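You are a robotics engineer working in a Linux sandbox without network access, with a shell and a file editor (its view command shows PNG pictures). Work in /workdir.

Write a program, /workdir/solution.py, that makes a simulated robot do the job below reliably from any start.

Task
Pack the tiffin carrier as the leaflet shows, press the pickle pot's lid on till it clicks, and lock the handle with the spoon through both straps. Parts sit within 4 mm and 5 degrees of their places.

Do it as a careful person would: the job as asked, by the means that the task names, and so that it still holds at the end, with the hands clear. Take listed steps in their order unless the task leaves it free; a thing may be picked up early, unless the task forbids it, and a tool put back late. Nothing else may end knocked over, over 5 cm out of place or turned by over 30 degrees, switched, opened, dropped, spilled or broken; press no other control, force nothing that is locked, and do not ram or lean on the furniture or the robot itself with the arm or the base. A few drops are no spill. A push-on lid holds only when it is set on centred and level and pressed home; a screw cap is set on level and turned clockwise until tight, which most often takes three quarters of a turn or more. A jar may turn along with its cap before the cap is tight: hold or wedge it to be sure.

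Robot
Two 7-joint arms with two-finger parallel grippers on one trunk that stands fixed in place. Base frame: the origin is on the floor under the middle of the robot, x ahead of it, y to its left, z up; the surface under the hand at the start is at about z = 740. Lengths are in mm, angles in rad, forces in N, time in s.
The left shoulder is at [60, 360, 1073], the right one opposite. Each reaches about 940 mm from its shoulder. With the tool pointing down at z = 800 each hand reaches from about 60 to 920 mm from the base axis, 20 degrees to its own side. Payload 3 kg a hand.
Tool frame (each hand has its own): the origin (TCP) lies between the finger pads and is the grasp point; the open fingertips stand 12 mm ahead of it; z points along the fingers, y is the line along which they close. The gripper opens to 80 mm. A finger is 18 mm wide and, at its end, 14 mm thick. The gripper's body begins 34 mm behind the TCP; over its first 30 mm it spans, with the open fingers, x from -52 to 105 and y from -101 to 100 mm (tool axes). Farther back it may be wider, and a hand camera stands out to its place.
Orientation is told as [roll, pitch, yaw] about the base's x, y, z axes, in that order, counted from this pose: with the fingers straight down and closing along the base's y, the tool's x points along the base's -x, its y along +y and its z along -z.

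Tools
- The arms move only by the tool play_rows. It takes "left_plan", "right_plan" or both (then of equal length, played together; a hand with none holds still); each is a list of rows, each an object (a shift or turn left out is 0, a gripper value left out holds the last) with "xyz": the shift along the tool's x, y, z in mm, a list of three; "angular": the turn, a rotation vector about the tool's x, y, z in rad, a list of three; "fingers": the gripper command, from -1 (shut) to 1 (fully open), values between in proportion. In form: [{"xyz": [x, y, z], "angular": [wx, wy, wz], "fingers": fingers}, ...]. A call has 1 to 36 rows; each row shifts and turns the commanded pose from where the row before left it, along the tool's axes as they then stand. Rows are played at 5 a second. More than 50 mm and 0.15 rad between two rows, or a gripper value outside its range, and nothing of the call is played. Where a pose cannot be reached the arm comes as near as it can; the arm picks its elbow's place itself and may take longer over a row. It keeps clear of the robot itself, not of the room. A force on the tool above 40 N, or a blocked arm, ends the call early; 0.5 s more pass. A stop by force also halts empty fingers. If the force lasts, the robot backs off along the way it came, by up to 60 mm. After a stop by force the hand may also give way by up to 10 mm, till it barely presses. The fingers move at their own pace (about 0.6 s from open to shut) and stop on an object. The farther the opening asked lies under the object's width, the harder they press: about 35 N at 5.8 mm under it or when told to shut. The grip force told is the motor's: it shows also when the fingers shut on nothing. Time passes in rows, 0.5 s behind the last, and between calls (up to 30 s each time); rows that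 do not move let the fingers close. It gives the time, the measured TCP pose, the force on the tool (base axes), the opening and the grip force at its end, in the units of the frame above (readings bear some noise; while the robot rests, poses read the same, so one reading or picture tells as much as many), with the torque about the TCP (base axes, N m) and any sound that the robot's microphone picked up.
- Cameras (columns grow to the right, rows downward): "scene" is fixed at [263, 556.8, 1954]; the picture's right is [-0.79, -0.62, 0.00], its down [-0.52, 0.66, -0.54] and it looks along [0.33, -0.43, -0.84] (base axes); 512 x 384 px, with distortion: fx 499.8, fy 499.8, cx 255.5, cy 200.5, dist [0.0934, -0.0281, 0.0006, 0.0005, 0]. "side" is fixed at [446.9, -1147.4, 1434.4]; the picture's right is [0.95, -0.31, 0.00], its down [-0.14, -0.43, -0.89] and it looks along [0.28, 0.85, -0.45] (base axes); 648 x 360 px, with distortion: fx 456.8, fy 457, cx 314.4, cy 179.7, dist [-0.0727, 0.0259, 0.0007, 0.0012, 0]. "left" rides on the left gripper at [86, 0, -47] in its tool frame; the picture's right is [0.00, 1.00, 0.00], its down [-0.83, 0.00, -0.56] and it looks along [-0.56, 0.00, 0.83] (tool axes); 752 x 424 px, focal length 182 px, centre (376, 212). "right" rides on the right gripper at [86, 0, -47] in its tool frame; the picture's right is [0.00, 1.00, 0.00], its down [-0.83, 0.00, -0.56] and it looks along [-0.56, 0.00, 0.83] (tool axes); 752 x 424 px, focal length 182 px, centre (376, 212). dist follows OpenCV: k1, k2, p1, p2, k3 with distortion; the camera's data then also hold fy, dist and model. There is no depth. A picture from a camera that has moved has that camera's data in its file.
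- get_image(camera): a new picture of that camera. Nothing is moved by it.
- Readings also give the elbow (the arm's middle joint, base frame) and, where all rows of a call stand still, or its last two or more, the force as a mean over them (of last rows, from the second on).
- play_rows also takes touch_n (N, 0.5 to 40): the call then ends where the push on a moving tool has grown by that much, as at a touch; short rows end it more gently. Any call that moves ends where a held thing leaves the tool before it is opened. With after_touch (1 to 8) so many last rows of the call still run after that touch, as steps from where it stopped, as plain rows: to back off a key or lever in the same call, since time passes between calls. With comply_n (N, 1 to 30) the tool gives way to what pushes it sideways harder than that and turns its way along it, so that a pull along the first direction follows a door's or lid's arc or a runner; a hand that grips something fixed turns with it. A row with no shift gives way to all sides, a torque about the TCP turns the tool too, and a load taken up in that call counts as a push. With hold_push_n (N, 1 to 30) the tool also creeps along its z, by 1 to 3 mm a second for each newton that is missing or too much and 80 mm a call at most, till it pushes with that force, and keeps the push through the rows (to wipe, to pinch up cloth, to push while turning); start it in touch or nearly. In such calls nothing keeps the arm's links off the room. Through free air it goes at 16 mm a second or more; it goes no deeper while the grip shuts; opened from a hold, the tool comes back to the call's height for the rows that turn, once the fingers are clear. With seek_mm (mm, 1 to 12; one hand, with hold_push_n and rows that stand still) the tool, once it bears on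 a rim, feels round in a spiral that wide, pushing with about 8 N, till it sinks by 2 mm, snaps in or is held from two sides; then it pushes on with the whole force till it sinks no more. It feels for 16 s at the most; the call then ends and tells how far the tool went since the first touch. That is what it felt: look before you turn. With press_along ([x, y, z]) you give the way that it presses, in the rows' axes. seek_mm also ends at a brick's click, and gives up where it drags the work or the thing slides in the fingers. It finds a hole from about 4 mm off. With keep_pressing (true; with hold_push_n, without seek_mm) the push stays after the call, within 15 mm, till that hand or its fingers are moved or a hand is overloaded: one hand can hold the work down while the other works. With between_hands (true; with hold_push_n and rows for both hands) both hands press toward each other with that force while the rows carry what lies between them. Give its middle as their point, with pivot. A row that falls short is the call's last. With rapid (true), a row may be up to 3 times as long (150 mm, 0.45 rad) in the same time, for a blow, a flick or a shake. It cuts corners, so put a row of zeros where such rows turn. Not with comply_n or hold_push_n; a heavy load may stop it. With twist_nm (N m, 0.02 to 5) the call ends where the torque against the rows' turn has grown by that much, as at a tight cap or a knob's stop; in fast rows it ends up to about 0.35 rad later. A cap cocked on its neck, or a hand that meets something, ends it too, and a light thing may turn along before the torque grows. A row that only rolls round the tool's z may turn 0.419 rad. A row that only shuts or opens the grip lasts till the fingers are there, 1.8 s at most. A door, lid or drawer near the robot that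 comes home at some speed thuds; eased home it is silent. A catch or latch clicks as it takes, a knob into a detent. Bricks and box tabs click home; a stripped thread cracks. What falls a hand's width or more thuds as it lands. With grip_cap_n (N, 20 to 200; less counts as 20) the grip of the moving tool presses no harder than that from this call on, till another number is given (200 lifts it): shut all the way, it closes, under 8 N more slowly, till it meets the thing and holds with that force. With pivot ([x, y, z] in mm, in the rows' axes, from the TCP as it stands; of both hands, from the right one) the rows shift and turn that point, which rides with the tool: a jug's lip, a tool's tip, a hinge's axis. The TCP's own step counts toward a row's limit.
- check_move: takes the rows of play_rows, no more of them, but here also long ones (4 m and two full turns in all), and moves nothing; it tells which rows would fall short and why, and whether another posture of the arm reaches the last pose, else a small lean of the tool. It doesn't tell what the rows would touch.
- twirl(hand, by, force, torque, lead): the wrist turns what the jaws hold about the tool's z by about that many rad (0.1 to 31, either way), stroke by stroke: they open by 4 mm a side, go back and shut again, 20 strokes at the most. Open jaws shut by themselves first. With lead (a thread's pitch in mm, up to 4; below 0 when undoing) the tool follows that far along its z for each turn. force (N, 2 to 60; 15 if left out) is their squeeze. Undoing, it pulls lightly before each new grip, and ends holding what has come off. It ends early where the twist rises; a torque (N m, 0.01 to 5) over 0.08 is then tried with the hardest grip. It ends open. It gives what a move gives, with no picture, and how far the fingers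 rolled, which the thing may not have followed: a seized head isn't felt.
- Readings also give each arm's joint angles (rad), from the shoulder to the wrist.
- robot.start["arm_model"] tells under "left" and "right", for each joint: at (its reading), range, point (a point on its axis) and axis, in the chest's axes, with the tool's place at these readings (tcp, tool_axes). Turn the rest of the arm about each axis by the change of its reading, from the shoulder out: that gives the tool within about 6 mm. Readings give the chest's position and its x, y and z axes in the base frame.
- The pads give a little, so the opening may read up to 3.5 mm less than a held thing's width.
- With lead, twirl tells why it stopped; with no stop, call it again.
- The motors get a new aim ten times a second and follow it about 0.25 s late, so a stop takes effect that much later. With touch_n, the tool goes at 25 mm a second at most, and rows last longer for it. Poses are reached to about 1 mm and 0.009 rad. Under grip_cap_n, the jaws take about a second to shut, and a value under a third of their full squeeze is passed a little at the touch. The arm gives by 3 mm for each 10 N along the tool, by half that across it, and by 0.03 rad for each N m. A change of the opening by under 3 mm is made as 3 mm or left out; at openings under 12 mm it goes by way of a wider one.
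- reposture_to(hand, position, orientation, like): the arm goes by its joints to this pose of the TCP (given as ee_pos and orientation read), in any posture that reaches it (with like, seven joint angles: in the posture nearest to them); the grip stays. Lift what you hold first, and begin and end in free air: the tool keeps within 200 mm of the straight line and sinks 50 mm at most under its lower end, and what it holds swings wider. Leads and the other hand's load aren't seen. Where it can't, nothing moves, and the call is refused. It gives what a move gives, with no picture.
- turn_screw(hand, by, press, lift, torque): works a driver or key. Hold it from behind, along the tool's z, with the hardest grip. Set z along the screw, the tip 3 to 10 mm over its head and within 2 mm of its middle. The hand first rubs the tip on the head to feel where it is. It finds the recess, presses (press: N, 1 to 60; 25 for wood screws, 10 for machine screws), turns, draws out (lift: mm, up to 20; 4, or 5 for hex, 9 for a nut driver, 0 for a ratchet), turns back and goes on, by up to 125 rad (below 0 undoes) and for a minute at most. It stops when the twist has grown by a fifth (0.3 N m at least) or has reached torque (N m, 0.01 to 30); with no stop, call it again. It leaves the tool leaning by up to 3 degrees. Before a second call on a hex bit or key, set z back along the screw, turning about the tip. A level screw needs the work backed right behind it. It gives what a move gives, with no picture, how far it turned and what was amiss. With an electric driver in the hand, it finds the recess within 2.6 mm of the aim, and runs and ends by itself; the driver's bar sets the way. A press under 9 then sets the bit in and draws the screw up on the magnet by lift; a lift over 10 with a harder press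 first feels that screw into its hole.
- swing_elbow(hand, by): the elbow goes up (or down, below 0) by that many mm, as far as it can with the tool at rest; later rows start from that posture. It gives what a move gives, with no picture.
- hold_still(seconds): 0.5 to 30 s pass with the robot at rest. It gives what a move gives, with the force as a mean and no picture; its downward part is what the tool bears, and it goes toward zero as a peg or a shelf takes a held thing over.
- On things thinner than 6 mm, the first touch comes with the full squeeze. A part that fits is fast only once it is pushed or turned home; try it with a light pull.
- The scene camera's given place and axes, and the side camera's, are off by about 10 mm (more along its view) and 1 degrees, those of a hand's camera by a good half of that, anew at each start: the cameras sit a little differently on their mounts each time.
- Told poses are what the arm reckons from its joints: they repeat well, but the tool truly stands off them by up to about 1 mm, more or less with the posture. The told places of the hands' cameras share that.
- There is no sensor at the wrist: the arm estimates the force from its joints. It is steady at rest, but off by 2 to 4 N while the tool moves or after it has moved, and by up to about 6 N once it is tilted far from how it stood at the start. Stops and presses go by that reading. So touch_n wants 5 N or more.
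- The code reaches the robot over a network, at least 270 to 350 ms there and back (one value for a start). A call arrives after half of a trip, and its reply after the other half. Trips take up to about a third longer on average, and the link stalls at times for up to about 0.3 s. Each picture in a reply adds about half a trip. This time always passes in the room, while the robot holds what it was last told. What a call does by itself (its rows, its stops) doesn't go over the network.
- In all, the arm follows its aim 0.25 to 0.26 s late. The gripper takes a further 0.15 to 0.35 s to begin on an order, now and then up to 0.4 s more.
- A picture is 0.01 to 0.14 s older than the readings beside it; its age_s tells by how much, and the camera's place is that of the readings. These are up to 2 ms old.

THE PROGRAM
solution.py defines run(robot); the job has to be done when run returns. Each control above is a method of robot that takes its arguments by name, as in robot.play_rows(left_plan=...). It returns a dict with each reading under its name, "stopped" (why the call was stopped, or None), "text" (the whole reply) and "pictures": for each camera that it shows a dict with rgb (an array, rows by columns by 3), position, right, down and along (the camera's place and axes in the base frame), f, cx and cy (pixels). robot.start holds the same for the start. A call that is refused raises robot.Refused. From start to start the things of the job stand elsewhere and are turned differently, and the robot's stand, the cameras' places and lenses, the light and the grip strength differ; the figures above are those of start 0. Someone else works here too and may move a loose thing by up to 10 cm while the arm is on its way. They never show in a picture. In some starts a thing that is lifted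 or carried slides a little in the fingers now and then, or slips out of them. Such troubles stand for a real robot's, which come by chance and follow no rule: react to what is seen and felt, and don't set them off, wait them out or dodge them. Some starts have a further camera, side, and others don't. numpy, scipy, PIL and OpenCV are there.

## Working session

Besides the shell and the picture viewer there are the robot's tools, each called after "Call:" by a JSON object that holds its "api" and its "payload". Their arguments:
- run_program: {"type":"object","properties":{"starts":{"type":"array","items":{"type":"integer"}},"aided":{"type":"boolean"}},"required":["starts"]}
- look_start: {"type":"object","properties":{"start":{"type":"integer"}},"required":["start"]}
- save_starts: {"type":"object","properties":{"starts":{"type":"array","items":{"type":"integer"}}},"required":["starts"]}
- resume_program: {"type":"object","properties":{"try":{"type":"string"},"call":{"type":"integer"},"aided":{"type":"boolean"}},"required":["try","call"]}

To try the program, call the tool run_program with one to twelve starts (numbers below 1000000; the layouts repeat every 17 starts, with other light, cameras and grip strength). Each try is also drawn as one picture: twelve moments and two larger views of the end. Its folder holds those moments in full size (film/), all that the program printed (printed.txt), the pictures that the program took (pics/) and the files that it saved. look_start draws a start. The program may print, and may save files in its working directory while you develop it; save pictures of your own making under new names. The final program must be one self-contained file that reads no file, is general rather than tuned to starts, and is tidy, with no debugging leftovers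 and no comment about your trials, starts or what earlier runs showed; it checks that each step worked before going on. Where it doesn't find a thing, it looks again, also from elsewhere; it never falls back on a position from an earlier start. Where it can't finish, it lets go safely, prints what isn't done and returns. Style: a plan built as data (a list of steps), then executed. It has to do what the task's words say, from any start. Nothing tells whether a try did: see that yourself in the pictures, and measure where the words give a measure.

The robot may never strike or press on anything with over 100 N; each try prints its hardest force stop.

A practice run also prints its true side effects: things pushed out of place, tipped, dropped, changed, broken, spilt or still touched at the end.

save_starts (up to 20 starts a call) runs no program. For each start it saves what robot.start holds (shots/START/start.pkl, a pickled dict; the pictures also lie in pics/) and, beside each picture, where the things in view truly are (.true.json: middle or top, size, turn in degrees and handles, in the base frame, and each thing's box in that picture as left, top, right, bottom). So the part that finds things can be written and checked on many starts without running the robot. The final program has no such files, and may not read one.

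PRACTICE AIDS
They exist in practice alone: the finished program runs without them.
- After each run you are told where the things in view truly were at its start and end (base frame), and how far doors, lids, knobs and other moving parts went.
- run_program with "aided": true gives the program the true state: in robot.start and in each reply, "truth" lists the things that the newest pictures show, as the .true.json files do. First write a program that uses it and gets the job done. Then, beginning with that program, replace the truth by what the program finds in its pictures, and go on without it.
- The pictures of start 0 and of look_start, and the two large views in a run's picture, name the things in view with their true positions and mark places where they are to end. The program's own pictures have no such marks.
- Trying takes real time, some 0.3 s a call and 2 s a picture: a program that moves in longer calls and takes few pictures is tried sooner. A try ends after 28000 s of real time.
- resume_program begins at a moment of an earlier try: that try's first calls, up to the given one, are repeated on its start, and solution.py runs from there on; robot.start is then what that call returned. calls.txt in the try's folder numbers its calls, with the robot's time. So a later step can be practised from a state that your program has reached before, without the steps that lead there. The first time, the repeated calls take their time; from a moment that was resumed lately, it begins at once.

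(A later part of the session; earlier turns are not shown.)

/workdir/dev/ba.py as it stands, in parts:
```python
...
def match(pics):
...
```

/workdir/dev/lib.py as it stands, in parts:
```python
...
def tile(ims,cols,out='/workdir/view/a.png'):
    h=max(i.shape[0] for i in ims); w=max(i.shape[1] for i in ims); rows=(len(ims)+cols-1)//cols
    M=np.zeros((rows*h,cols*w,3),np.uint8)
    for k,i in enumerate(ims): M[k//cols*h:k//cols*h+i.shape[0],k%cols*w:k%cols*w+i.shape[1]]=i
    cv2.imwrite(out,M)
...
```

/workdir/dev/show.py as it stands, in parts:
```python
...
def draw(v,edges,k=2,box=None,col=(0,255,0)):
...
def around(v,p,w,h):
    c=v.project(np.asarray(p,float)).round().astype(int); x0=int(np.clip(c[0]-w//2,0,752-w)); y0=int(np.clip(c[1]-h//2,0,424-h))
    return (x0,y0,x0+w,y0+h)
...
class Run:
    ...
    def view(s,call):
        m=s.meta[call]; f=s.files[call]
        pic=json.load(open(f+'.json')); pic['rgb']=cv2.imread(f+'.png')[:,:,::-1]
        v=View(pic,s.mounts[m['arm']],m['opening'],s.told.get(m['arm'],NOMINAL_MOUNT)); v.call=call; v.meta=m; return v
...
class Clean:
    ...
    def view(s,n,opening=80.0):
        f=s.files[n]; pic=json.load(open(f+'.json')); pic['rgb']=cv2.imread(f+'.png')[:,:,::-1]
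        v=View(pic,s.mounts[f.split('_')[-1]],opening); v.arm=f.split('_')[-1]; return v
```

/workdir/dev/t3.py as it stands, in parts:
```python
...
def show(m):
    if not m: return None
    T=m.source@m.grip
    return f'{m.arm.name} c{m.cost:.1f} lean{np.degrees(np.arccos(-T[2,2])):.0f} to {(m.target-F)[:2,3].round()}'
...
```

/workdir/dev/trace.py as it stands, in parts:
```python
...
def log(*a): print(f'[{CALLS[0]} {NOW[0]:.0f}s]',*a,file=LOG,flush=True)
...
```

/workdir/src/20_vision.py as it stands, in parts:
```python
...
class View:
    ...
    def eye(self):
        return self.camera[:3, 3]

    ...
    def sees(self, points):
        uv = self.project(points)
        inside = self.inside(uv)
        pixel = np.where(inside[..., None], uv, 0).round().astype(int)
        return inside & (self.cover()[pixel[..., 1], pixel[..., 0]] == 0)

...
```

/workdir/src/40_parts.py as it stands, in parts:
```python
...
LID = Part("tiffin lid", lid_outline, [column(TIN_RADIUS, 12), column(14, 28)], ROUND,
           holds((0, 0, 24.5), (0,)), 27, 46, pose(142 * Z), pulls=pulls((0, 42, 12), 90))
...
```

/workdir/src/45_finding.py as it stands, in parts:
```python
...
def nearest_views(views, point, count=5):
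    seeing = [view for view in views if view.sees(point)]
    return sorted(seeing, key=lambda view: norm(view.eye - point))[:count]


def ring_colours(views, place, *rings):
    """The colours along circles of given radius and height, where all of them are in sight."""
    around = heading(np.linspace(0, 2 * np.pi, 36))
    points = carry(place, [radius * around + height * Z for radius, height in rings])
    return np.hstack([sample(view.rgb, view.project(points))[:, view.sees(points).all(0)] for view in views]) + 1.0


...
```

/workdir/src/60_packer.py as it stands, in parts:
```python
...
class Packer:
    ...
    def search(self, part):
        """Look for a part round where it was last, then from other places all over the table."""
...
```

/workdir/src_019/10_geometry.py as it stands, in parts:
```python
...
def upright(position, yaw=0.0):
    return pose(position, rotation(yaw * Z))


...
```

```bash
cd /workdir && grep -E "held_spoon|TROUBLE" runs/055_start10/log.txt | cut -c1-150; for s in 0 1 2 3 4 5 6 7 8 9 10 11; do grep -E "DROP|LANDED" runs/054_start$s/log.txt | paste - - | sed -E "s/^\[([0-9]+) [0-9]+s\] DROP/s$s c\1/; s/\t\[[0-9]+ [0-9]+s\] LANDED TRUE//" ; done | sort -k3,4
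```

```text
[479 864s]    held_spoon spoon d [-2.7 -2.3 -1.6] [ 0.5 -1.1  0.3] 0.62/194 [ 783.5 -104.8  916.6] y-88.3 t1.3 
[479 864s]    held_spoon straps d [-0.   0.6 -1.1] [0. 0. 0.] 0.94/50 [781.2  74.3 738.4] y-88.6 t0.0 
[479 864s]    held_spoon d [-0.  -1.3 -2. ] [ 0.4 -0.9  0.5] 0.68/303 tip,bowl in frame [ 81.8  -1.4  -3.  259.7   0.3  -0.1]
[485 870s]    held_spoon spoon d [ 0.3 -0.2  0. ] [ 0.4 -0.2 -0.4] 0.69/215 [ 785.1 -105.9  917.7] y-89.3 t0.7 
[485 870s]    held_spoon straps d [ 0.   0.8 -1.2] [0. 0. 0.] 0.90/51 [781.4  74.3 738.3] y-88.5 t0.0 
[485 870s]    held_spoon d [ 0.5 -0.2  0. ] [-0.  -0.2  0. ] 0.71/315 tip,bowl in frame [ 80.4   0.5  -0.1 258.4  -0.6   0.1]
s0 c363 handle row 21/22 height 219 from frame 71 [897, -137, 765] z740 y-31 t0
s10 c386 handle row 23/32 height 96 from frame 171 [679, -49, 765] z740 y-140 t0
s3 c378 handle row 20/21 height 197 from frame 78 [923, 268, 755] z727 y24 t116
s6 c425 handle row 30/32 height 180 from frame 79 [828, -73, 765] z740 y91 t0
s8 c508 handle row 21/30 height 18 from frame 290 [853, -182, 755] z727 y-11 t116
s9 c300 handle row 22/22 height 223 from frame 56 [784, 11, 913] z888 y66 t0
s0 c224 pot lid row 12/20 height 117 from frame 138 [750, 180, 746] z740 y-76 t0
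s1 c212 pot lid row 14/21 height 113 from frame 114 [679, 154, 748] z739 y-124 t175
s10 c227 pot lid row 17/17 height 207 from frame 63 [836, 153, 746] z740 y85 t0
s11 c212 pot lid row 11/16 height 166 from frame 74 [624, 182, 746] z740 y133 t179
s2 c212 pot lid row 15/25 height 50 from frame 167 [756, 101, 746] z740 y-125 t0
s3 c211 pot lid row 15/19 height 160 from frame 128 [661, 315, 746] z740 y-38 t0
s4 c212 pot lid row 16/23 height 100 from frame 177 [830, 211, 746] z740 y-57 t0
s5 c231 pot lid row 18/19 height 207 from frame 68 [1021, 729, 7] z0 y51 t179
s6 c283 pot lid row 19/22 height 210 from frame 104 [765, 76, 746] z740 y-55 t0
s7 c236 pot lid row 20/22 height 180 from frame 97 [758, 97, 746] z740 y23 t0
s8 c259 pot lid row 18/25 height 116 from frame 191 [813, 182, 746] z740 y151 t0
s9 c189 pot lid row 14/22 height 118 from frame 144 [750, 192, 746] z740 y11 t0
s0 c422 spoon row 17/19 height 152 from frame 200 [675, -146, 742] z738 y-107 t1
s10 c445 spoon row 10/16 height 53 from frame 201 [727, -118, 742] z738 y-86 t1
s6 c983 spoon row 16/19 height 215 from frame 173 [639, -175, 742] z738 y-111 t1
s8 c620 spoon row 15/20 height 86 from frame 194 [621, -106, 743] z739 y-94 t180
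s0 c304 tiffin lid row 29/42 height 38 from frame 196 [825, -127, 754] z740 y113 t0
s10 c324 tiffin lid row 14/22 height 185 from frame 146 [746, -68, 754] z740 y-155 t0
s11 c340 tiffin lid row 15/15 height 207 from frame 70 [389, -159, 17] z-18 y80 t165
s2 c292 tiffin lid row 15/15 height 207 from frame 70 [573, 63, 755] z735 y-103 t175
s3 c293 tiffin lid row 14/20 height 132 from frame 157 [785, 68, 754] z740 y-33 t0
s4 c316 tiffin lid row 13/15 height 213 from frame 87 [255, 114, 38] z-6 y116 t32
s6 c366 tiffin lid row 11/15 height 213 from frame 122 [692, -137, 754] z740 y-77 t0
s7 c357 tiffin lid row 16/18 height 199 from frame 105 [770, -88, 754] z740 y54 t180
s8 c449 tiffin lid row 13/20 height 105 from frame 168 [737, -64, 760] z738 y171 t7
s9 c272 tiffin lid row 16/16 height 207 from frame 70 [935, -179, 754] z740 y51 t180
```

```bash
cd /workdir && cat > dev/y1.py <<'EOF'
exec(open('/workdir/dev/show.py').read())
ims=[]
for name in ('054_start2','054_start7','054_start9'):
    r=Run(name)
    c0=int(re.search(r'\[(\d+) \d+s\] DROP tiffin lid',open(r.dir+'/log.txt').read()).group(1))
    cs=[c for c in sorted(r.meta) if c>c0+4][:3]
    t=r.meta[cs[-1]]['truth']['tiffin lid']; print(name,cs,t)
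    for c in cs:
        v=r.view(c); p=np.array(t['centre'])
        box=around(v,p,130,110)
        ims.append(draw(v,[],4,box))
tile(ims,3)
EOF
python3 dev/y1.py
```

```text
054_start2 [303, 305, 307] {'name': 'tiffin lid', 'centre': [573.0, 63.0, 755.0], 'size': [115.0, 115.0, 28.0], 'yaw': -103.0, 'tilt': 175, 'foot_top_z': [735.0, 775.0]}
054_start7 [369, 371, 373] {'name': 'tiffin lid', 'centre': [770.0, -88.0, 754.0], 'size': [115.0, 115.0, 28.0], 'yaw': 54.0, 'tilt': 180, 'foot_top_z': [740.0, 768.0]}
054_start9 [284, 286, 288] {'name': 'tiffin lid', 'centre': [934.0, -179.0, 754.0], 'size': [115.0, 115.0, 28.0], 'yaw': 51.0, 'tilt': 180, 'foot_top_z': [740.0, 768.0]}
```

View /workdir/view/a.png

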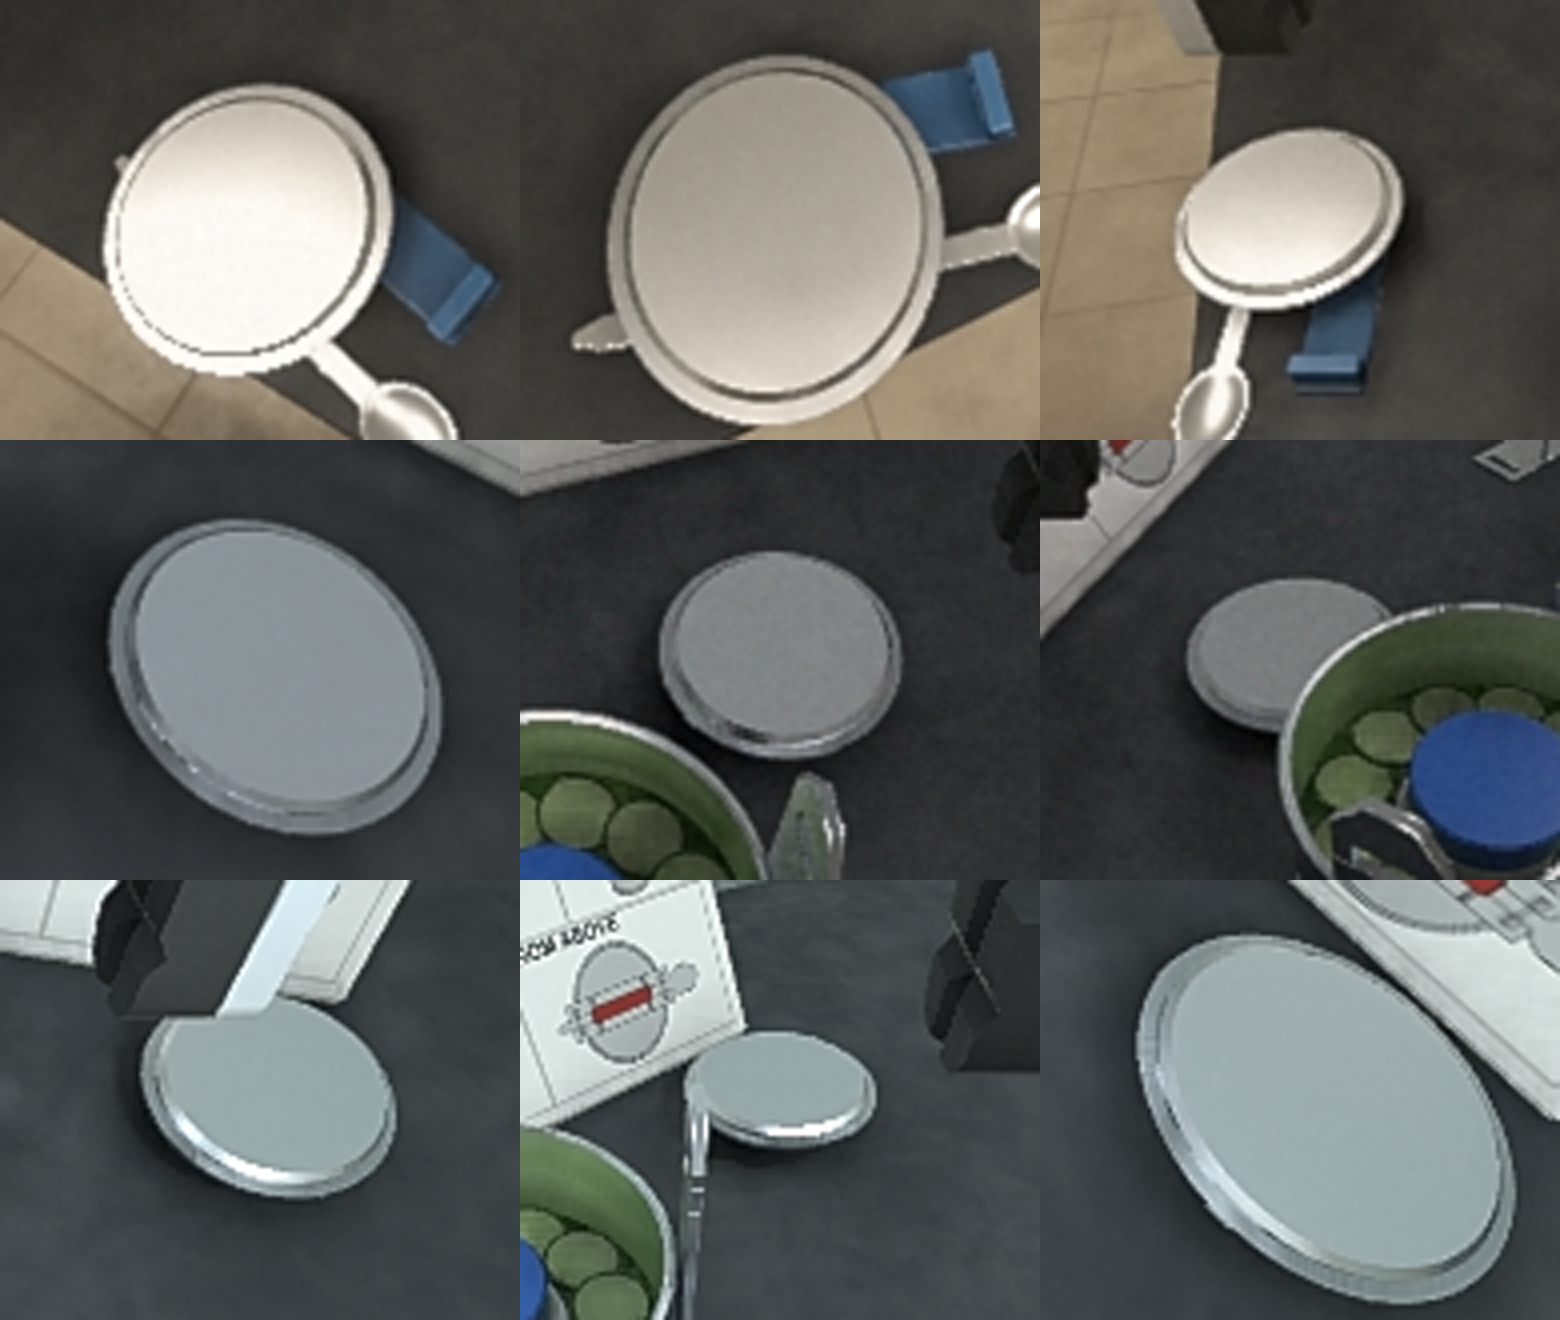

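```bash
cd /workdir && cat dev/slips.py; python3 dev/slips.py 2>&1 | tail -50 | cut -c1-170
```

```text
import glob,re,sys
for d in sys.argv[1:]:
    L=open(d+'/log.txt').read().split('\n'); take=''
    for i,l in enumerate(L):
        if 'TAKE' in l: take=l
        if 'left the tool' in l and 'STOP' in l or 'not in the fingers' in l or 'has slid' in l:
            nxt=[x for x in L[i:i+12] if 'TRUE' in x][:1]
            m=re.findall(r'\[[-\d., ]+\]',l)
            print(d.split('/')[1],take[:36],'|',l[:11],'slid' if 'slid' in l else l[20:38],m[-1 if 'right' in take else -2] if 'STOP' in l else '', nxt[0][nxt[0].index('TRUE'):] if nxt else '')
```

```bash
cd /workdir && cat > dev/slips2.py <<'EOF'
import glob,re,sys,numpy as np
for d in sorted(glob.glob('/workdir/runs/0*/log.txt')):
    n=int(d.split('/')[-2][:3])
    if n<19: continue
    L=open(d).read().split('\n'); take=None; lift=None
    if any('DROP' in l for l in L): drop=True
    for i,l in enumerate(L):
        m=re.match(r'\[(\d+) (\d+)s\]',l)
        if not m: continue
        t=int(m.group(2))
        if 'TAKE' in l: take=l; lift=None
        if take and lift is None and ('   held' in l): lift=t
        if take and ('left the tool' in l and 'STOP' in l or 'not in the fingers' in l) and not any('DROP' in x for x in L[max(0,i-4):i]):
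            v=[np.array(eval(x)) for x in re.findall(r'\[[-\d., ]+,[-\d., ]+\]',l)]
            to=np.array(re.search(r'to \[(.*?)\]',take).group(1).split(),float)
            p=v[-1 if ' right ' in take else -2] if v else None
            name=re.search(r'TAKE (.*?) (left|right)',take).group(1)
            nxt=[x for x in L[i:i+14] if 'detect '+name in x and 'TRUE' in x][:1]
            print(d.split('/')[-2],name,'| after',t-lift if lift else '?','s |',f'height {p[2]-740:.0f} from target {np.hypot(*(p-to)[:2]):.0f}' if v else 'at check','|',nxt[0][nxt[0].index('TRUE'):] if nxt else '')
            take=None
EOF
python3 dev/slips2.py | sort -k2,3 | uniq -f1 | cut -c1-130
```

```text
027_start33 curry tin | after 2 s | height 66 from target 212 | TRUE [810, -248, 766] z740 y-81 t0
037_start64 curry tin | after 4 s | height 199 from target 100 | TRUE [814, -153, 766] z740 y-19 t0
037_start65 curry tin | after 2 s | height 118 from target 193 | TRUE [813, -140, 766] z740 y95 t0
037_start65 curry tin | after 3 s | height 110 from target 174 | TRUE [821, -158, 766] z740 y95 t0
049_start200012 frame | after ? s | at check | 
054_start8 handle | after 4 s | height 56 from target 289 | TRUE [853, -182, 755] z727 y-11 t116
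019_start15 pickle pot | after 5 s | height 180 from target 129 | TRUE [797, 311, 754] z740 y18 t0
020_start15 pickle pot | after 3 s | height 110 from target 185 | TRUE [651, 381, 754] z740 y77 t0
020_start17 pickle pot | after 2 s | height 44 from target 211 | TRUE [730, 305, 754] z740 y117 t0
020_start23 pickle pot | after 3 s | height 109 from target 153 | TRUE [742, 173, 754] z740 y26 t0
037_start71 pickle pot | after 3 s | height 117 from target 179 | TRUE [645, 410, 754] z740 y14 t0
019_start16 pot lid | after 2 s | height 32 from target 333 | TRUE [839, 376, 746] z740 y11 t0
020_start24 pot lid | after 5 s | height 181 from target 136 | TRUE [806, 91, 746] z740 y-86 t180
020_start24 pot lid | after ? s | at check | 
021_start24 pot lid | after 6 s | height 37 from target 180 | TRUE [735, 216, 746] z740 y-149 t180
047_start500028 pot lid | after 4 s | height 96 from target 203 | TRUE [818, 219, 746] z740 y62 t0
049_start200012 pot lid | after 3 s | height 32 from target 246 | TRUE [835, 295, 746] z740 y81 t0
054_start6 pot lid | after ? s | at check | 
054_start8 pot lid | after 5 s | height 153 from target 126 | TRUE [689, 314, 760] z754 y88 t0
027_start33 rice tin | after 3 s | height 153 from target 128 | TRUE [676, 241, 766] z740 y90 t0
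027_start33 rice tin | after 3 s | height 184 from target 117 | TRUE [683, 234, 766] z740 y88 t0
027_start41 rice tin | after 2 s | height 153 from target 137 | TRUE [606, 215, 766] z740 y-121 t0
047_start500028 rice tin | after 3 s | height 145 from target 139 | TRUE [658, 194, 766] z740 y-48 t0
020_start20 salad tin | after 5 s | height 90 from target 124 | TRUE [660, 368, 766] z740 y74 t0
027_start30 salad tin | after 3 s | height 76 from target 193 | TRUE [829, 228, 766] z740 y143 t0
037_start71 salad tin | after 3 s | height 94 from target 176 | TRUE [746, 449, 766] z740 y30 t0
049_start200012 salad tin | after 2 s | height 117 from target 215 | TRUE [897, 191, 766] z740 y-131 t0
054_start6 salad tin | after 2 s | height 77 from target 165 | TRUE [829, 208, 766] z740 y-119 t0
054_start6 salad tin | after ? s | height 64 from target 245 | TRUE [838, 252, 766] z740 y-112 t0
020_start8 spoon | after ? s | height 99 from target 245 | TRUE [668, -95, 759] z756 y-93 t0
025_start21 spoon | after ? s | at check | TRUE [778, -126, 742] z738 y-67 t1
037_start65 spoon | after ? s | height 89 from target 255 | TRUE [611, -79, 742] z738 y-108 t1
054_start10 spoon | after ? s | height 106 from target 368 | 
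054_start8 spoon | after ? s | at check | TRUE [624, -99, 743] z739 y-93 t180
054_start8 spoon | after ? s | at check | TRUE [632, -103, 743] z739 y-100 t180
054_start8 spoon | after ? s | at check | TRUE [633, -88, 743] z739 y-97 t180
054_start8 spoon | after ? s | at check | TRUE [636, -90, 743] z739 y-95 t180
054_start8 spoon | after ? s | at check | TRUE [637, -93, 743] z739 y-104 t180
054_start8 spoon | after ? s | at check | TRUE [639, -87, 743] z739 y-95 t180
054_start8 spoon | after ? s | at check | TRUE [639, -94, 743] z739 y-101 t180
054_start8 spoon | after ? s | at check | TRUE [639, -97, 743] z739 y-101 t180
019_start15 tiffin lid | after 3 s | height 82 from target 214 | TRUE [629, -72, 754] z740 y-95 t0
019_start6 tiffin lid | after 4 s | height 141 from target 182 | TRUE [790, -181, 754] z740 y-87 t0
020_start15 tiffin lid | after 3 s | height 44 from target 235 | TRUE [707, -56, 754] z740 y-78 t0
020_start27 tiffin lid | after 4 s | height 50 from target 191 | TRUE [699, -143, 754] z740 y177 t0
020_start29 tiffin lid | after 2 s | height 43 from target 260 | TRUE [664, -222, 754] z740 y120 t0
027_start30 tiffin lid | after 2 s | height 150 from target 139 | TRUE [606, -174, 754] z740 y-103 t0
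027_start33 tiffin lid | after 2 s | height 43 from target 250 | TRUE [623, -196, 754] z740 y-91 t0
027_start33 tiffin lid | after ? s | at check | 
027_start34 tiffin lid | after 3 s | height 47 from target 319 | TRUE [674, -285, 754] z740 y-29 t0
027_start41 tiffin lid | after 3 s | height 89 from target 184 | TRUE [776, -165, 754] z740 y8 t0
```

```bash
cd /workdir && awk -F'[][ ]' '$2>=272 && $2<=300' runs/054_start9/log.txt | cut -c1-170 | head -20; echo; awk -F'[][ ]' '$2>=425 && $2<=960' runs/054_start6/log.txt | grep -E "PULL|MOVED tiffin handle|TROUBLE|STOP|TAKE" | cut -c1-200 | head -40; echo; awk -F'[][ ]' '$2>=212 && $2<=300' runs/054_start1/log.txt | cut -c1-190 | head -36
```

```text
[272 445s] DROP tiffin lid row 16/16 height 207 from frame 70
[273 447s]    HEARD thud
[275 448s] LANDED TRUE [935, -179, 754] z740 y51 t180
[275 448s] TROUBLE dropped on purpose
[288 473s]  detect tiffin lid None TRUE [934, -179, 754] z740 y51 t180
[288 473s]    locate lid d [-2.9 -1.5 -3.2] [ 0.2 -0.  -0. ] 0.62/166 [749.8  49.5 878.8] y66.0 t0.2 TRUE [934, -179, 754] z740 y51 t180
[288 473s] ===== 9 slip the handle over both straps
[288 473s] TAKE handle right lean -0.0 cost 5.9 to [749.6  52.7 910. ] y66.0 t0.0
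[291 480s]    take handle d [ 0.2  0.1 -0.5] [ 0.  0. -0.] 0.98/215 [ 729.  -386.9  739.5] y34.3 t0.0 TRUE [728, -387, 765] z740 y34 t0
[293 482s]    take handle d [ 0.3 -0.1 -0.2] [0. 0. 0.] 0.95/411 [ 729.3 -386.8  739.8] y34.3 t0.0 TRUE [728, -387, 765] z740 y34 t0
[295 485s]    take handle d [-0.  -0.  -0.2] [0. 0. 0.] 0.94/570 [ 729.3 -386.8  739.8] y34.4 t0.0 TRUE [728, -387, 765] z740 y34 t0
[299 490s]    held [ 0.2  0.2 -0.4] [-0.7 -0.   0.1] 0.90/121 disp1.1 o15.6 at [ 729.3 -385.3  753.7] y34.1 t0.4 TRUE [728, -385, 779] z753 y34 t0
[300 496s] DROP handle row 22/22 height 223 from frame 56

[428 681s] TROUBLE dropped on purpose
[440 699s] PULL handle right cost 9.6 tool [ 782.5 -140.9  769.6] y-89.1 t165.6 from [826.5 -72.7 740. ] y-89.1 t0.0 to [ 827.6 -142.7  740. ] y-89.1 t0.0
[448 721s]    STOP stopped in row 9 (right hand): the force on the tool changed by as muc [418.6, 450.8, 1078.4] [785.1, -140.6, 764.8]
[458 742s] PULL handle right cost 9.8 tool [ 864.9 -163.9  768.5] y-118.8 t154.8 from [827.4 -72.2 740. ] y-88.8 t0.0 to [ 828.8 -142.2  740. ] y-88.8 t0.0
[466 764s]    STOP stopped in row 7 (right hand): the force on the tool changed by as muc [418.6, 450.8, 1078.4] [866.1, -162.9, 765.7]
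[476 784s] PULL handle right cost 9.7 tool [ 864.7 -164.2  768.5] y-118.8 t154.8 from [827.2 -72.5 740. ] y-88.8 t0.0 to [ 828.6 -142.4  740. ] y-88.8 t0.0
[484 806s]    STOP stopped in row 7 (right hand): the force on the tool changed by as muc [418.6, 450.8, 1078.4] [866.0, -163.5, 765.6]
[494 827s] PULL handle right cost 9.6 tool [ 864.5 -164.7  768.5] y-118.9 t154.8 from [827.2 -72.9 740. ] y-88.9 t0.0 to [ 828.5 -142.9  740. ] y-88.9 t0.0
[502 849s]    STOP stopped in row 7 (right hand): the force on the tool changed by as muc [418.6, 450.8, 1078.4] [866.3, -164.0, 765.1]
[512 870s] PULL handle right cost 9.3 tool [ 782.6 -142.4  769.6] y-89.2 t165.6 from [826.7 -74.3 740. ] y-89.2 t0.0 to [ 827.7 -144.2  740. ] y-89.2 t0.0
[520 891s]    STOP stopped in row 8 (right hand): the force on the tool changed by as muc [418.6, 450.8, 1078.4] [784.9, -141.8, 764.8]
[521 897s]    MOVED tiffin handle [828.0, -74.0, 765.0] [828.0, -78.0, 765.0] yaw 91.0 91.0 tilt 0
[530 913s] TROUBLE no arm can get at the handle
[532 924s] PULL handle right cost 8.3 tool [ 785.1 -125.8  768.5] y-119.3 t154.8 from [827.  -77.8 740. ] y-89.3 t0.0 to [ 827.9 -147.8  740. ] y-89.3 t0.0
[540 937s]    STOP stopped in row 7 (right hand): the force on the tool changed by as muc [418.5, 450.9, 1078.4] [786.5, -125.7, 764.9]
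[550 958s] PULL handle right cost 8.3 tool [ 785.1 -126.   768.5] y-119.2 t154.8 from [827.  -78.1 740. ] y-89.2 t0.0 to [ 827.9 -148.   740. ] y-89.2 t0.0
[558 979s]    STOP stopped in row 7 (right hand): the force on the tool changed by as muc [418.6, 450.8, 1078.4] [787.2, -124.5, 765.0]
[568 1000s] PULL handle right cost 8.3 tool [ 785.5 -126.   768.5] y-119.1 t154.8 from [827.3 -77.9 740. ] y-89.1 t0.0 to [ 828.4 -147.9  740. ] y-89.1 t0.0
[576 1022s]    STOP stopped in row 8 (right hand): the force on the tool changed by as muc [418.5, 450.9, 1078.4] [787.2, -126.2, 764.8]
[577 1028s]    MOVED tiffin handle [828.0, -78.0, 765.0] [828.0, -82.0, 765.0] yaw 91.0 91.0 tilt 0
[586 1043s] PULL handle right cost 8.0 tool [ 785.9 -130.6  768.5] y-119.0 t154.8 from [827.5 -82.4 740. ] y-89.0 t0.0 to [ 828.7 -152.4  740. ] y-89.0 t0.0
[594 1065s]    STOP stopped in row 9 (right hand): the force on the tool changed by as muc [418.6, 450.8, 1078.4] [787.8, -129.9, 764.6]
[604 1085s] PULL handle right cost 8.0 tool [ 785.6 -130.5  768.5] y-119.0 t154.8 from [827.3 -82.4 740. ] y-89.0 t0.0 to [ 828.5 -152.4  740. ] y-89.0 t0.0
[612 1106s]    STOP stopped in row 7 (right hand): the force on the tool changed by as muc [418.6, 450.8, 1078.4] [788.0, -129.8, 765.0]
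[622 1128s] TROUBLE no arm can get at the handle
[624 1140s] PULL handle right cost 8.0 tool [ 786.1 -130.7  768.5] y-118.8 t154.8 from [827.6 -82.4 740. ] y-88.8 t0.0 to [ 829.  -152.4  740. ] y-88.8 t0.0
[632 1153s]    STOP stopped in row 8 (right hand): the force on the tool changed by as muc [418.5, 450.9, 1078.4] [788.9, -129.7, 764.7]
[633 1159s]    MOVED tiffin handle [829.0, -82.0, 765.0] [829.0, -92.0, 765.0] yaw 91.0 91.0 tilt 0
[642 1174s] PULL handle right cost 5.9 tool [ 788.3 -136.7  769.6] y-118.9 t165.6 from [828.2 -91.4 740. ] y-88.9 t0.0 to [ 829.5 -161.4  740. ] y-88.9 t0.0
[650 1197s]    STOP stopped in row 9 (right hand): the force on the tool changed by as muc [418.6, 450.8, 1078.4] [791.0, -136.2, 764.2]
[660 1218s] PULL handle right cost 5.9 tool [ 788.6 -137.   769.6] y-118.9 t165.6 from [828.5 -91.7 740. ] y-88.9 t0.0 to [ 829.9 -161.7  740. ] y-88.9 t0.0
[668 1241s]    STOP stopped in row 9 (right hand): the force on the tool changed by as muc [418.6, 450.9, 1078.4] [790.9, -135.7, 764.4]
[678 1262s] PULL handle right cost 5.9 tool [ 789.6 -137.2  769.6] y-118.6 t165.6 from [829.3 -91.8 740. ] y-88.6 t0.0 to [ 831.  -161.8  740. ] y-88.6 t0.0
[686 1285s]    STOP stopped in row 9 (right hand): the force on the tool changed by as muc [418.6, 450.9, 1078.4] [792.2, -136.3, 764.2]
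[696 1307s] PULL handle right cost 5.9 tool [ 790.3 -137.7  769.6] y-118.5 t165.6 from [829.9 -92.2 740. ] y-88.5 t0.0 to [ 831.7 -162.1  740. ] y-88.5 t0.0
[704 1330s]    STOP stopped in row 9 (right hand): the force on the tool changed by as muc [418.6, 450.9, 1078.4] [792.7, -136.7, 763.8]
[714 1351s] TROUBLE no arm can get at the handle
[716 1363s] PULL handle right cost 6.0 tool [ 791.4 -138.5  769.6] y-118.3 t165.6 from [830.9 -92.9 740. ] y-88.3 t0.0 to [ 832.9 -162.8  740. ] y-88.3 t0.0
[724 1376s]    STOP stopped in row 9 (right hand): the force on the tool changed by as muc [418.6, 450.8, 1078.4] [792.9, -138.4, 764.0]
[734 1397s] PULL handle right cost 6.0 tool [ 792.8 -138.2  769.6] y-118.1 t165.6 from [832.1 -92.3 740. ] y-88.1 t0.0 to [ 834.4 -162.3  740. ] y-88.1 t0.0

[212 364s] DROP pot lid row 14/21 height 113 from frame 114
[213 366s]    HEARD thud
[215 368s] LANDED TRUE [679, 154, 748] z739 y-124 t175
[215 368s] TROUBLE dropped on purpose
[227 385s]  detect pot lid [681.2 155.9 742.6] y0.0 t0.0 0.82/169 TRUE [679, 154, 748] z739 y-124 t175
[227 385s]  detect pot lid None TRUE [679, 154, 748] z739 y-124 t175
[227 385s]    as_it_lies pot_lid d [-1.1  0.1  4.7] [-1.7  4.2  0.1] 0.90/185 [680.1 156.  744.7] y0.0 t4.5 TRUE [679, 154, 748] z739 y-124 t175
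[227 385s]    as_it_lies pot_lid d [-0.  -0.   2.6] [0. 0. 0.] 0.81/166 [681.2 155.9 742.6] y0.0 t0.0 TRUE [679, 154, 748] z739 y-124 t175
[227 385s] PULL pot lid left cost 7.0 tool [705.8 197.4 776.6] y140.0 t165.6 from [681.2 155.9 740. ] y20.0 t0.0 to [710.8 219.3 740. ] y20.0 t0.0
[230 391s]    take pot_lid d [-1.  -1.9  0.9] [0. 0. 0.] 0.70/48 [680.9 153.8 740.9] y20.0 t0.0 TRUE [679, 154, 748] z739 y-124 t175
[230 391s] TROUBLE the pot lid lies the other way up
[232 394s] PULL pot lid left cost 7.8 tool [696.1 197.1 776.6] y150.0 t165.6 from [680.9 153.8 740. ] y60.0 t0.0 to [704.9 219.6 740. ] y60.0 t0.0
[235 399s]    take pot_lid d [ 0.3 -1.6  0.3] [0. 0. 0.] 0.74/50 [682.5 153.2 740.3] y60.0 t0.0 TRUE [679, 154, 748] z739 y-124 t175
[237 401s]    take pot_lid d [0.5 1.9 2.7] [0. 0. 0.] 0.67/91 [681.1 154.6 742.7] y60.0 t0.0 TRUE [679, 154, 748] z739 y-124 t175
[237 401s]      confirms 0.63/43
[239 404s]    take pot_lid d [0.1 0.6 3. ] [0. 0. 0.] 0.60/113 [680.6 155.  743. ] y60.0 t0.0 TRUE [679, 154, 748] z739 y-124 t175
[239 404s]      confirms 0.39/20
[239 404s] TROUBLE the pot lid is not where it was
[248 420s]  detect pot lid [680.7 155.9 743.4] y0.0 t0.0 0.86/177 TRUE [679, 154, 748] z739 y-124 t175
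[248 420s]  detect pot lid None TRUE [679, 154, 748] z739 y-124 t175
[248 420s]    as_it_lies pot_lid d [-0.8  0.2  5.2] [0.2 4.6 0. ] 0.93/193 [679.9 156.1 745.2] y0.0 t4.6 TRUE [679, 154, 748] z739 y-124 t175
[248 420s]    as_it_lies pot_lid d [0.  0.  3.4] [0. 0. 0.] 0.86/177 [680.7 155.9 743.4] y0.0 t0.0 TRUE [679, 154, 748] z739 y-124 t175
[248 420s] PULL pot lid left cost 7.0 tool [705.3 197.4 776.6] y140.0 t165.6 from [680.7 155.9 740. ] y20.0 t0.0 to [710.3 219.3 740. ] y20.0 t0.0
[251 427s]    take pot_lid d [-0.1 -3.4  0.2] [0. 0. 0.] 0.76/52 [681.8 152.6 740.2] y20.0 t0.0 TRUE [679, 154, 748] z739 y-124 t175
[251 427s] TROUBLE the pot lid lies the other way up
[253 430s] PULL pot lid left cost 8.8 tool [694.  197.6 775.5] y150.0 t154.8 from [681.8 152.6 740. ] y60.0 t0.0 to [705.7 218.4 740. ] y60.0 t0.0
[256 434s]    take pot_lid d [ 0.7 -1.5 -0.5] [0. 0. 0.] 0.60/41 [683.4 152.5 739.5] y60.0 t0.0 TRUE [679, 154, 748] z739 y-124 t175
[256 434s]      confirms 0.62/42
[258 436s]    take pot_lid d [0.7 3.4 2.7] [0. 0. 0.] 0.60/83 [680.8 154.8 742.7] y60.0 t0.0 TRUE [679, 154, 748] z739 y-124 t175
[258 436s]      confirms 0.59/41
[260 440s]    take pot_lid d [0.3 0.7 3. ] [0. 0. 0.] 0.53/101 [680.3 155.4 743. ] y60.0 t0.0 TRUE [679, 154, 748] z739 y-124 t175
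[260 440s]      confirms 0.25/14
[260 440s] TROUBLE the pot lid is not where it was
[269 454s]  detect pot lid [680.8 155.8 743.2] y0.0 t0.0 0.89/184 TRUE [679, 154, 748] z739 y-124 t175
[269 454s]  detect pot lid None TRUE [679, 154, 748] z739 y-124 t175
[269 454s]    as_it_lies pot_lid d [-0.7  0.1  4.5] [ 0.2  2.7 -0. ] 0.93/192 [680.1 156.  744.5] y-0.0 t2.7 TRUE [679, 154, 748] z739 y-124 t175
```

```bash
cd /workdir && for s in 0 2 3 4 5 7 8 9 10 11; do grep -E "PULL|MOVED pickle pot lid|MOVED tiffin (lid|handle|spoon)" runs/054_start$s/log.txt | grep -A2 PULL | grep -v '^--' | sed -E 's/tool .* from/from/' | cut -c1-150 | head -8 | sed "s/^/s$s /"; done; grep -hE " locate (lid|tin|pot|pot_lid|handle) " runs/0{33,37,47,54}_*/log.txt | sed -E 's/.*locate ([a-z_]+) d.* ([01]\.[0-9]+)\/.*/\1 \2/' | python3 -c "
import sys,collections,numpy as np
d=collections.defaultdict(list)
for l in sys.stdin: a,b=l.split(); d[a].append(float(b))
for k,v in d.items(): print(k,len(v),np.percentile(v,[0,5,25,50]).round(2))"
```

```text
s3 [393 636s] PULL handle None
s3 [395 646s] PULL handle None
s3 [397 649s] PULL handle None
s3 [399 651s] PULL handle None
s3 [401 653s] PULL handle None
s3 [403 656s] PULL handle None
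s3 [405 658s] PULL handle None
s3 [407 660s] PULL handle None
s7 [251 423s] PULL pot lid left cost 13.0 from [757.1  97.3 740. ] y-40.0 t0.0 to [751.  167.1 740. ] y-40.0 t0.0
s7 [260 446s]    MOVED pickle pot lid [759.0, 97.0, 746.0] [755.0, 142.0, 746.0] yaw 23.0 24.0 tilt 0
s8 [767 1252s] PULL spoon right cost 15.2 from [638.1 -87.2 744.5] y-95.4 t0.0 to [ 584.2 -131.8  744.5] y-95.4 t0.0
s8 [777 1278s]    MOVED tiffin spoon [639.0, -86.0, 743.0] [636.0, -97.0, 743.0] yaw -95.0 -101.0 tilt 180
s8 [794 1306s]    MOVED tiffin spoon [636.0, -97.0, 743.0] [636.0, -92.0, 743.0] yaw -101.0 -99.0 tilt 180
s10 [242 465s] PULL pot lid left cost 14.7 from [837.  153.4 740. ] y20.0 t0.0 to [813.1 219.1 740. ] y20.0 t0.0
s10 [251 487s]    MOVED pickle pot lid [837.0, 153.0, 746.0] [816.0, 219.0, 746.0] yaw 84.0 87.0 tilt 0
s10 [514 915s]    MOVED tiffin handle [780.0, 74.0, 935.0] [780.0, 76.0, 936.0] yaw 91.0 90.0 tilt 3
tin 250 [0.44 0.55 0.69 0.79]
pot 84 [0.81 0.85 0.89 0.91]
pot_lid 99 [0.15 0.17 0.84 0.9 ]
lid 95 [0.39 0.42 0.6  0.85]
handle 89 [0.03 0.04 0.64 0.75]
```

```bash
cd /workdir && cat > dev/y1.py <<'EOF'
exec(open('/workdir/dev/show.py').read())
import glob
out=[]
for d in sorted(glob.glob('/workdir/runs/054_*'))+sorted(glob.glob('/workdir/runs/037_*')):
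    r=Run(d.split('/')[-1])
    if r.dir!=d: continue
    def ratio(vs,P):
        a,b=ring_colours(vs,P,(7,27),(40,11)).sum(2); return np.median(a/b).round(2) if len(a) else None
    cs=sorted(r.meta); row=[]
    far=[r.view(c) for c in cs[:12]]; t=r.meta[cs[11]]['truth']['tiffin lid']; P=upright((*t['centre'][:2],740))
    row.append(ratio(nearest_views(far,P[:3,3]),P))
    for packed,last in (('tiffin lid','handle'),('pot lid','tiffin lid')):
        c=[c for c in cs if packed in r.meta[c]['packed'] and last not in r.meta[c]['packed'] and not r.meta[c]['load']]
        vs=[r.view(k) for k in c]
        if vs:
            P=r.meta[c[0]]['places']['frame']@LID.seat
            row.append([ratio([v],P) for v in vs if v.sees(P[:3,3]) and v.eye[2]>P[2,3]+90][:4])
    print(d.split('/')[-1],*row)
EOF
python3 dev/y1.py 2>&1 | sed 's/np.float64//g; s/[()]//g'
```

```text
054_start0 0.33 [0.3, 0.34, 0.36, 0.6] [0.91, 1.09, 0.96, 0.28]
054_start1 0.32
054_start10 0.32 [None, 0.47, 0.4, 0.45] [0.95, 1.1, 1.09, 0.23]
054_start11 0.35 [1.02, 1.06, None, 0.93]
054_start2 0.33 [0.82, 0.93, 1.04, 0.95]
054_start3 0.31 [0.29, 0.31, 0.33] [0.88, 1.03, 1.27, 0.24]
054_start4 0.32 [0.77, 1.05, 1.03, 1.11]
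054_start5 0.33
Traceback most recent call last:
  File "/workdir/dev/y1.py", line 10, in <module>
    far=[r.viewc for c in cs[:12]]; t=r.meta[cs[11]]['truth']['tiffin lid']; P=upright*t['centre'][:2],740
         ~~~~~~^^^
  File "<string>", line 36, in view
KeyError: 3
```

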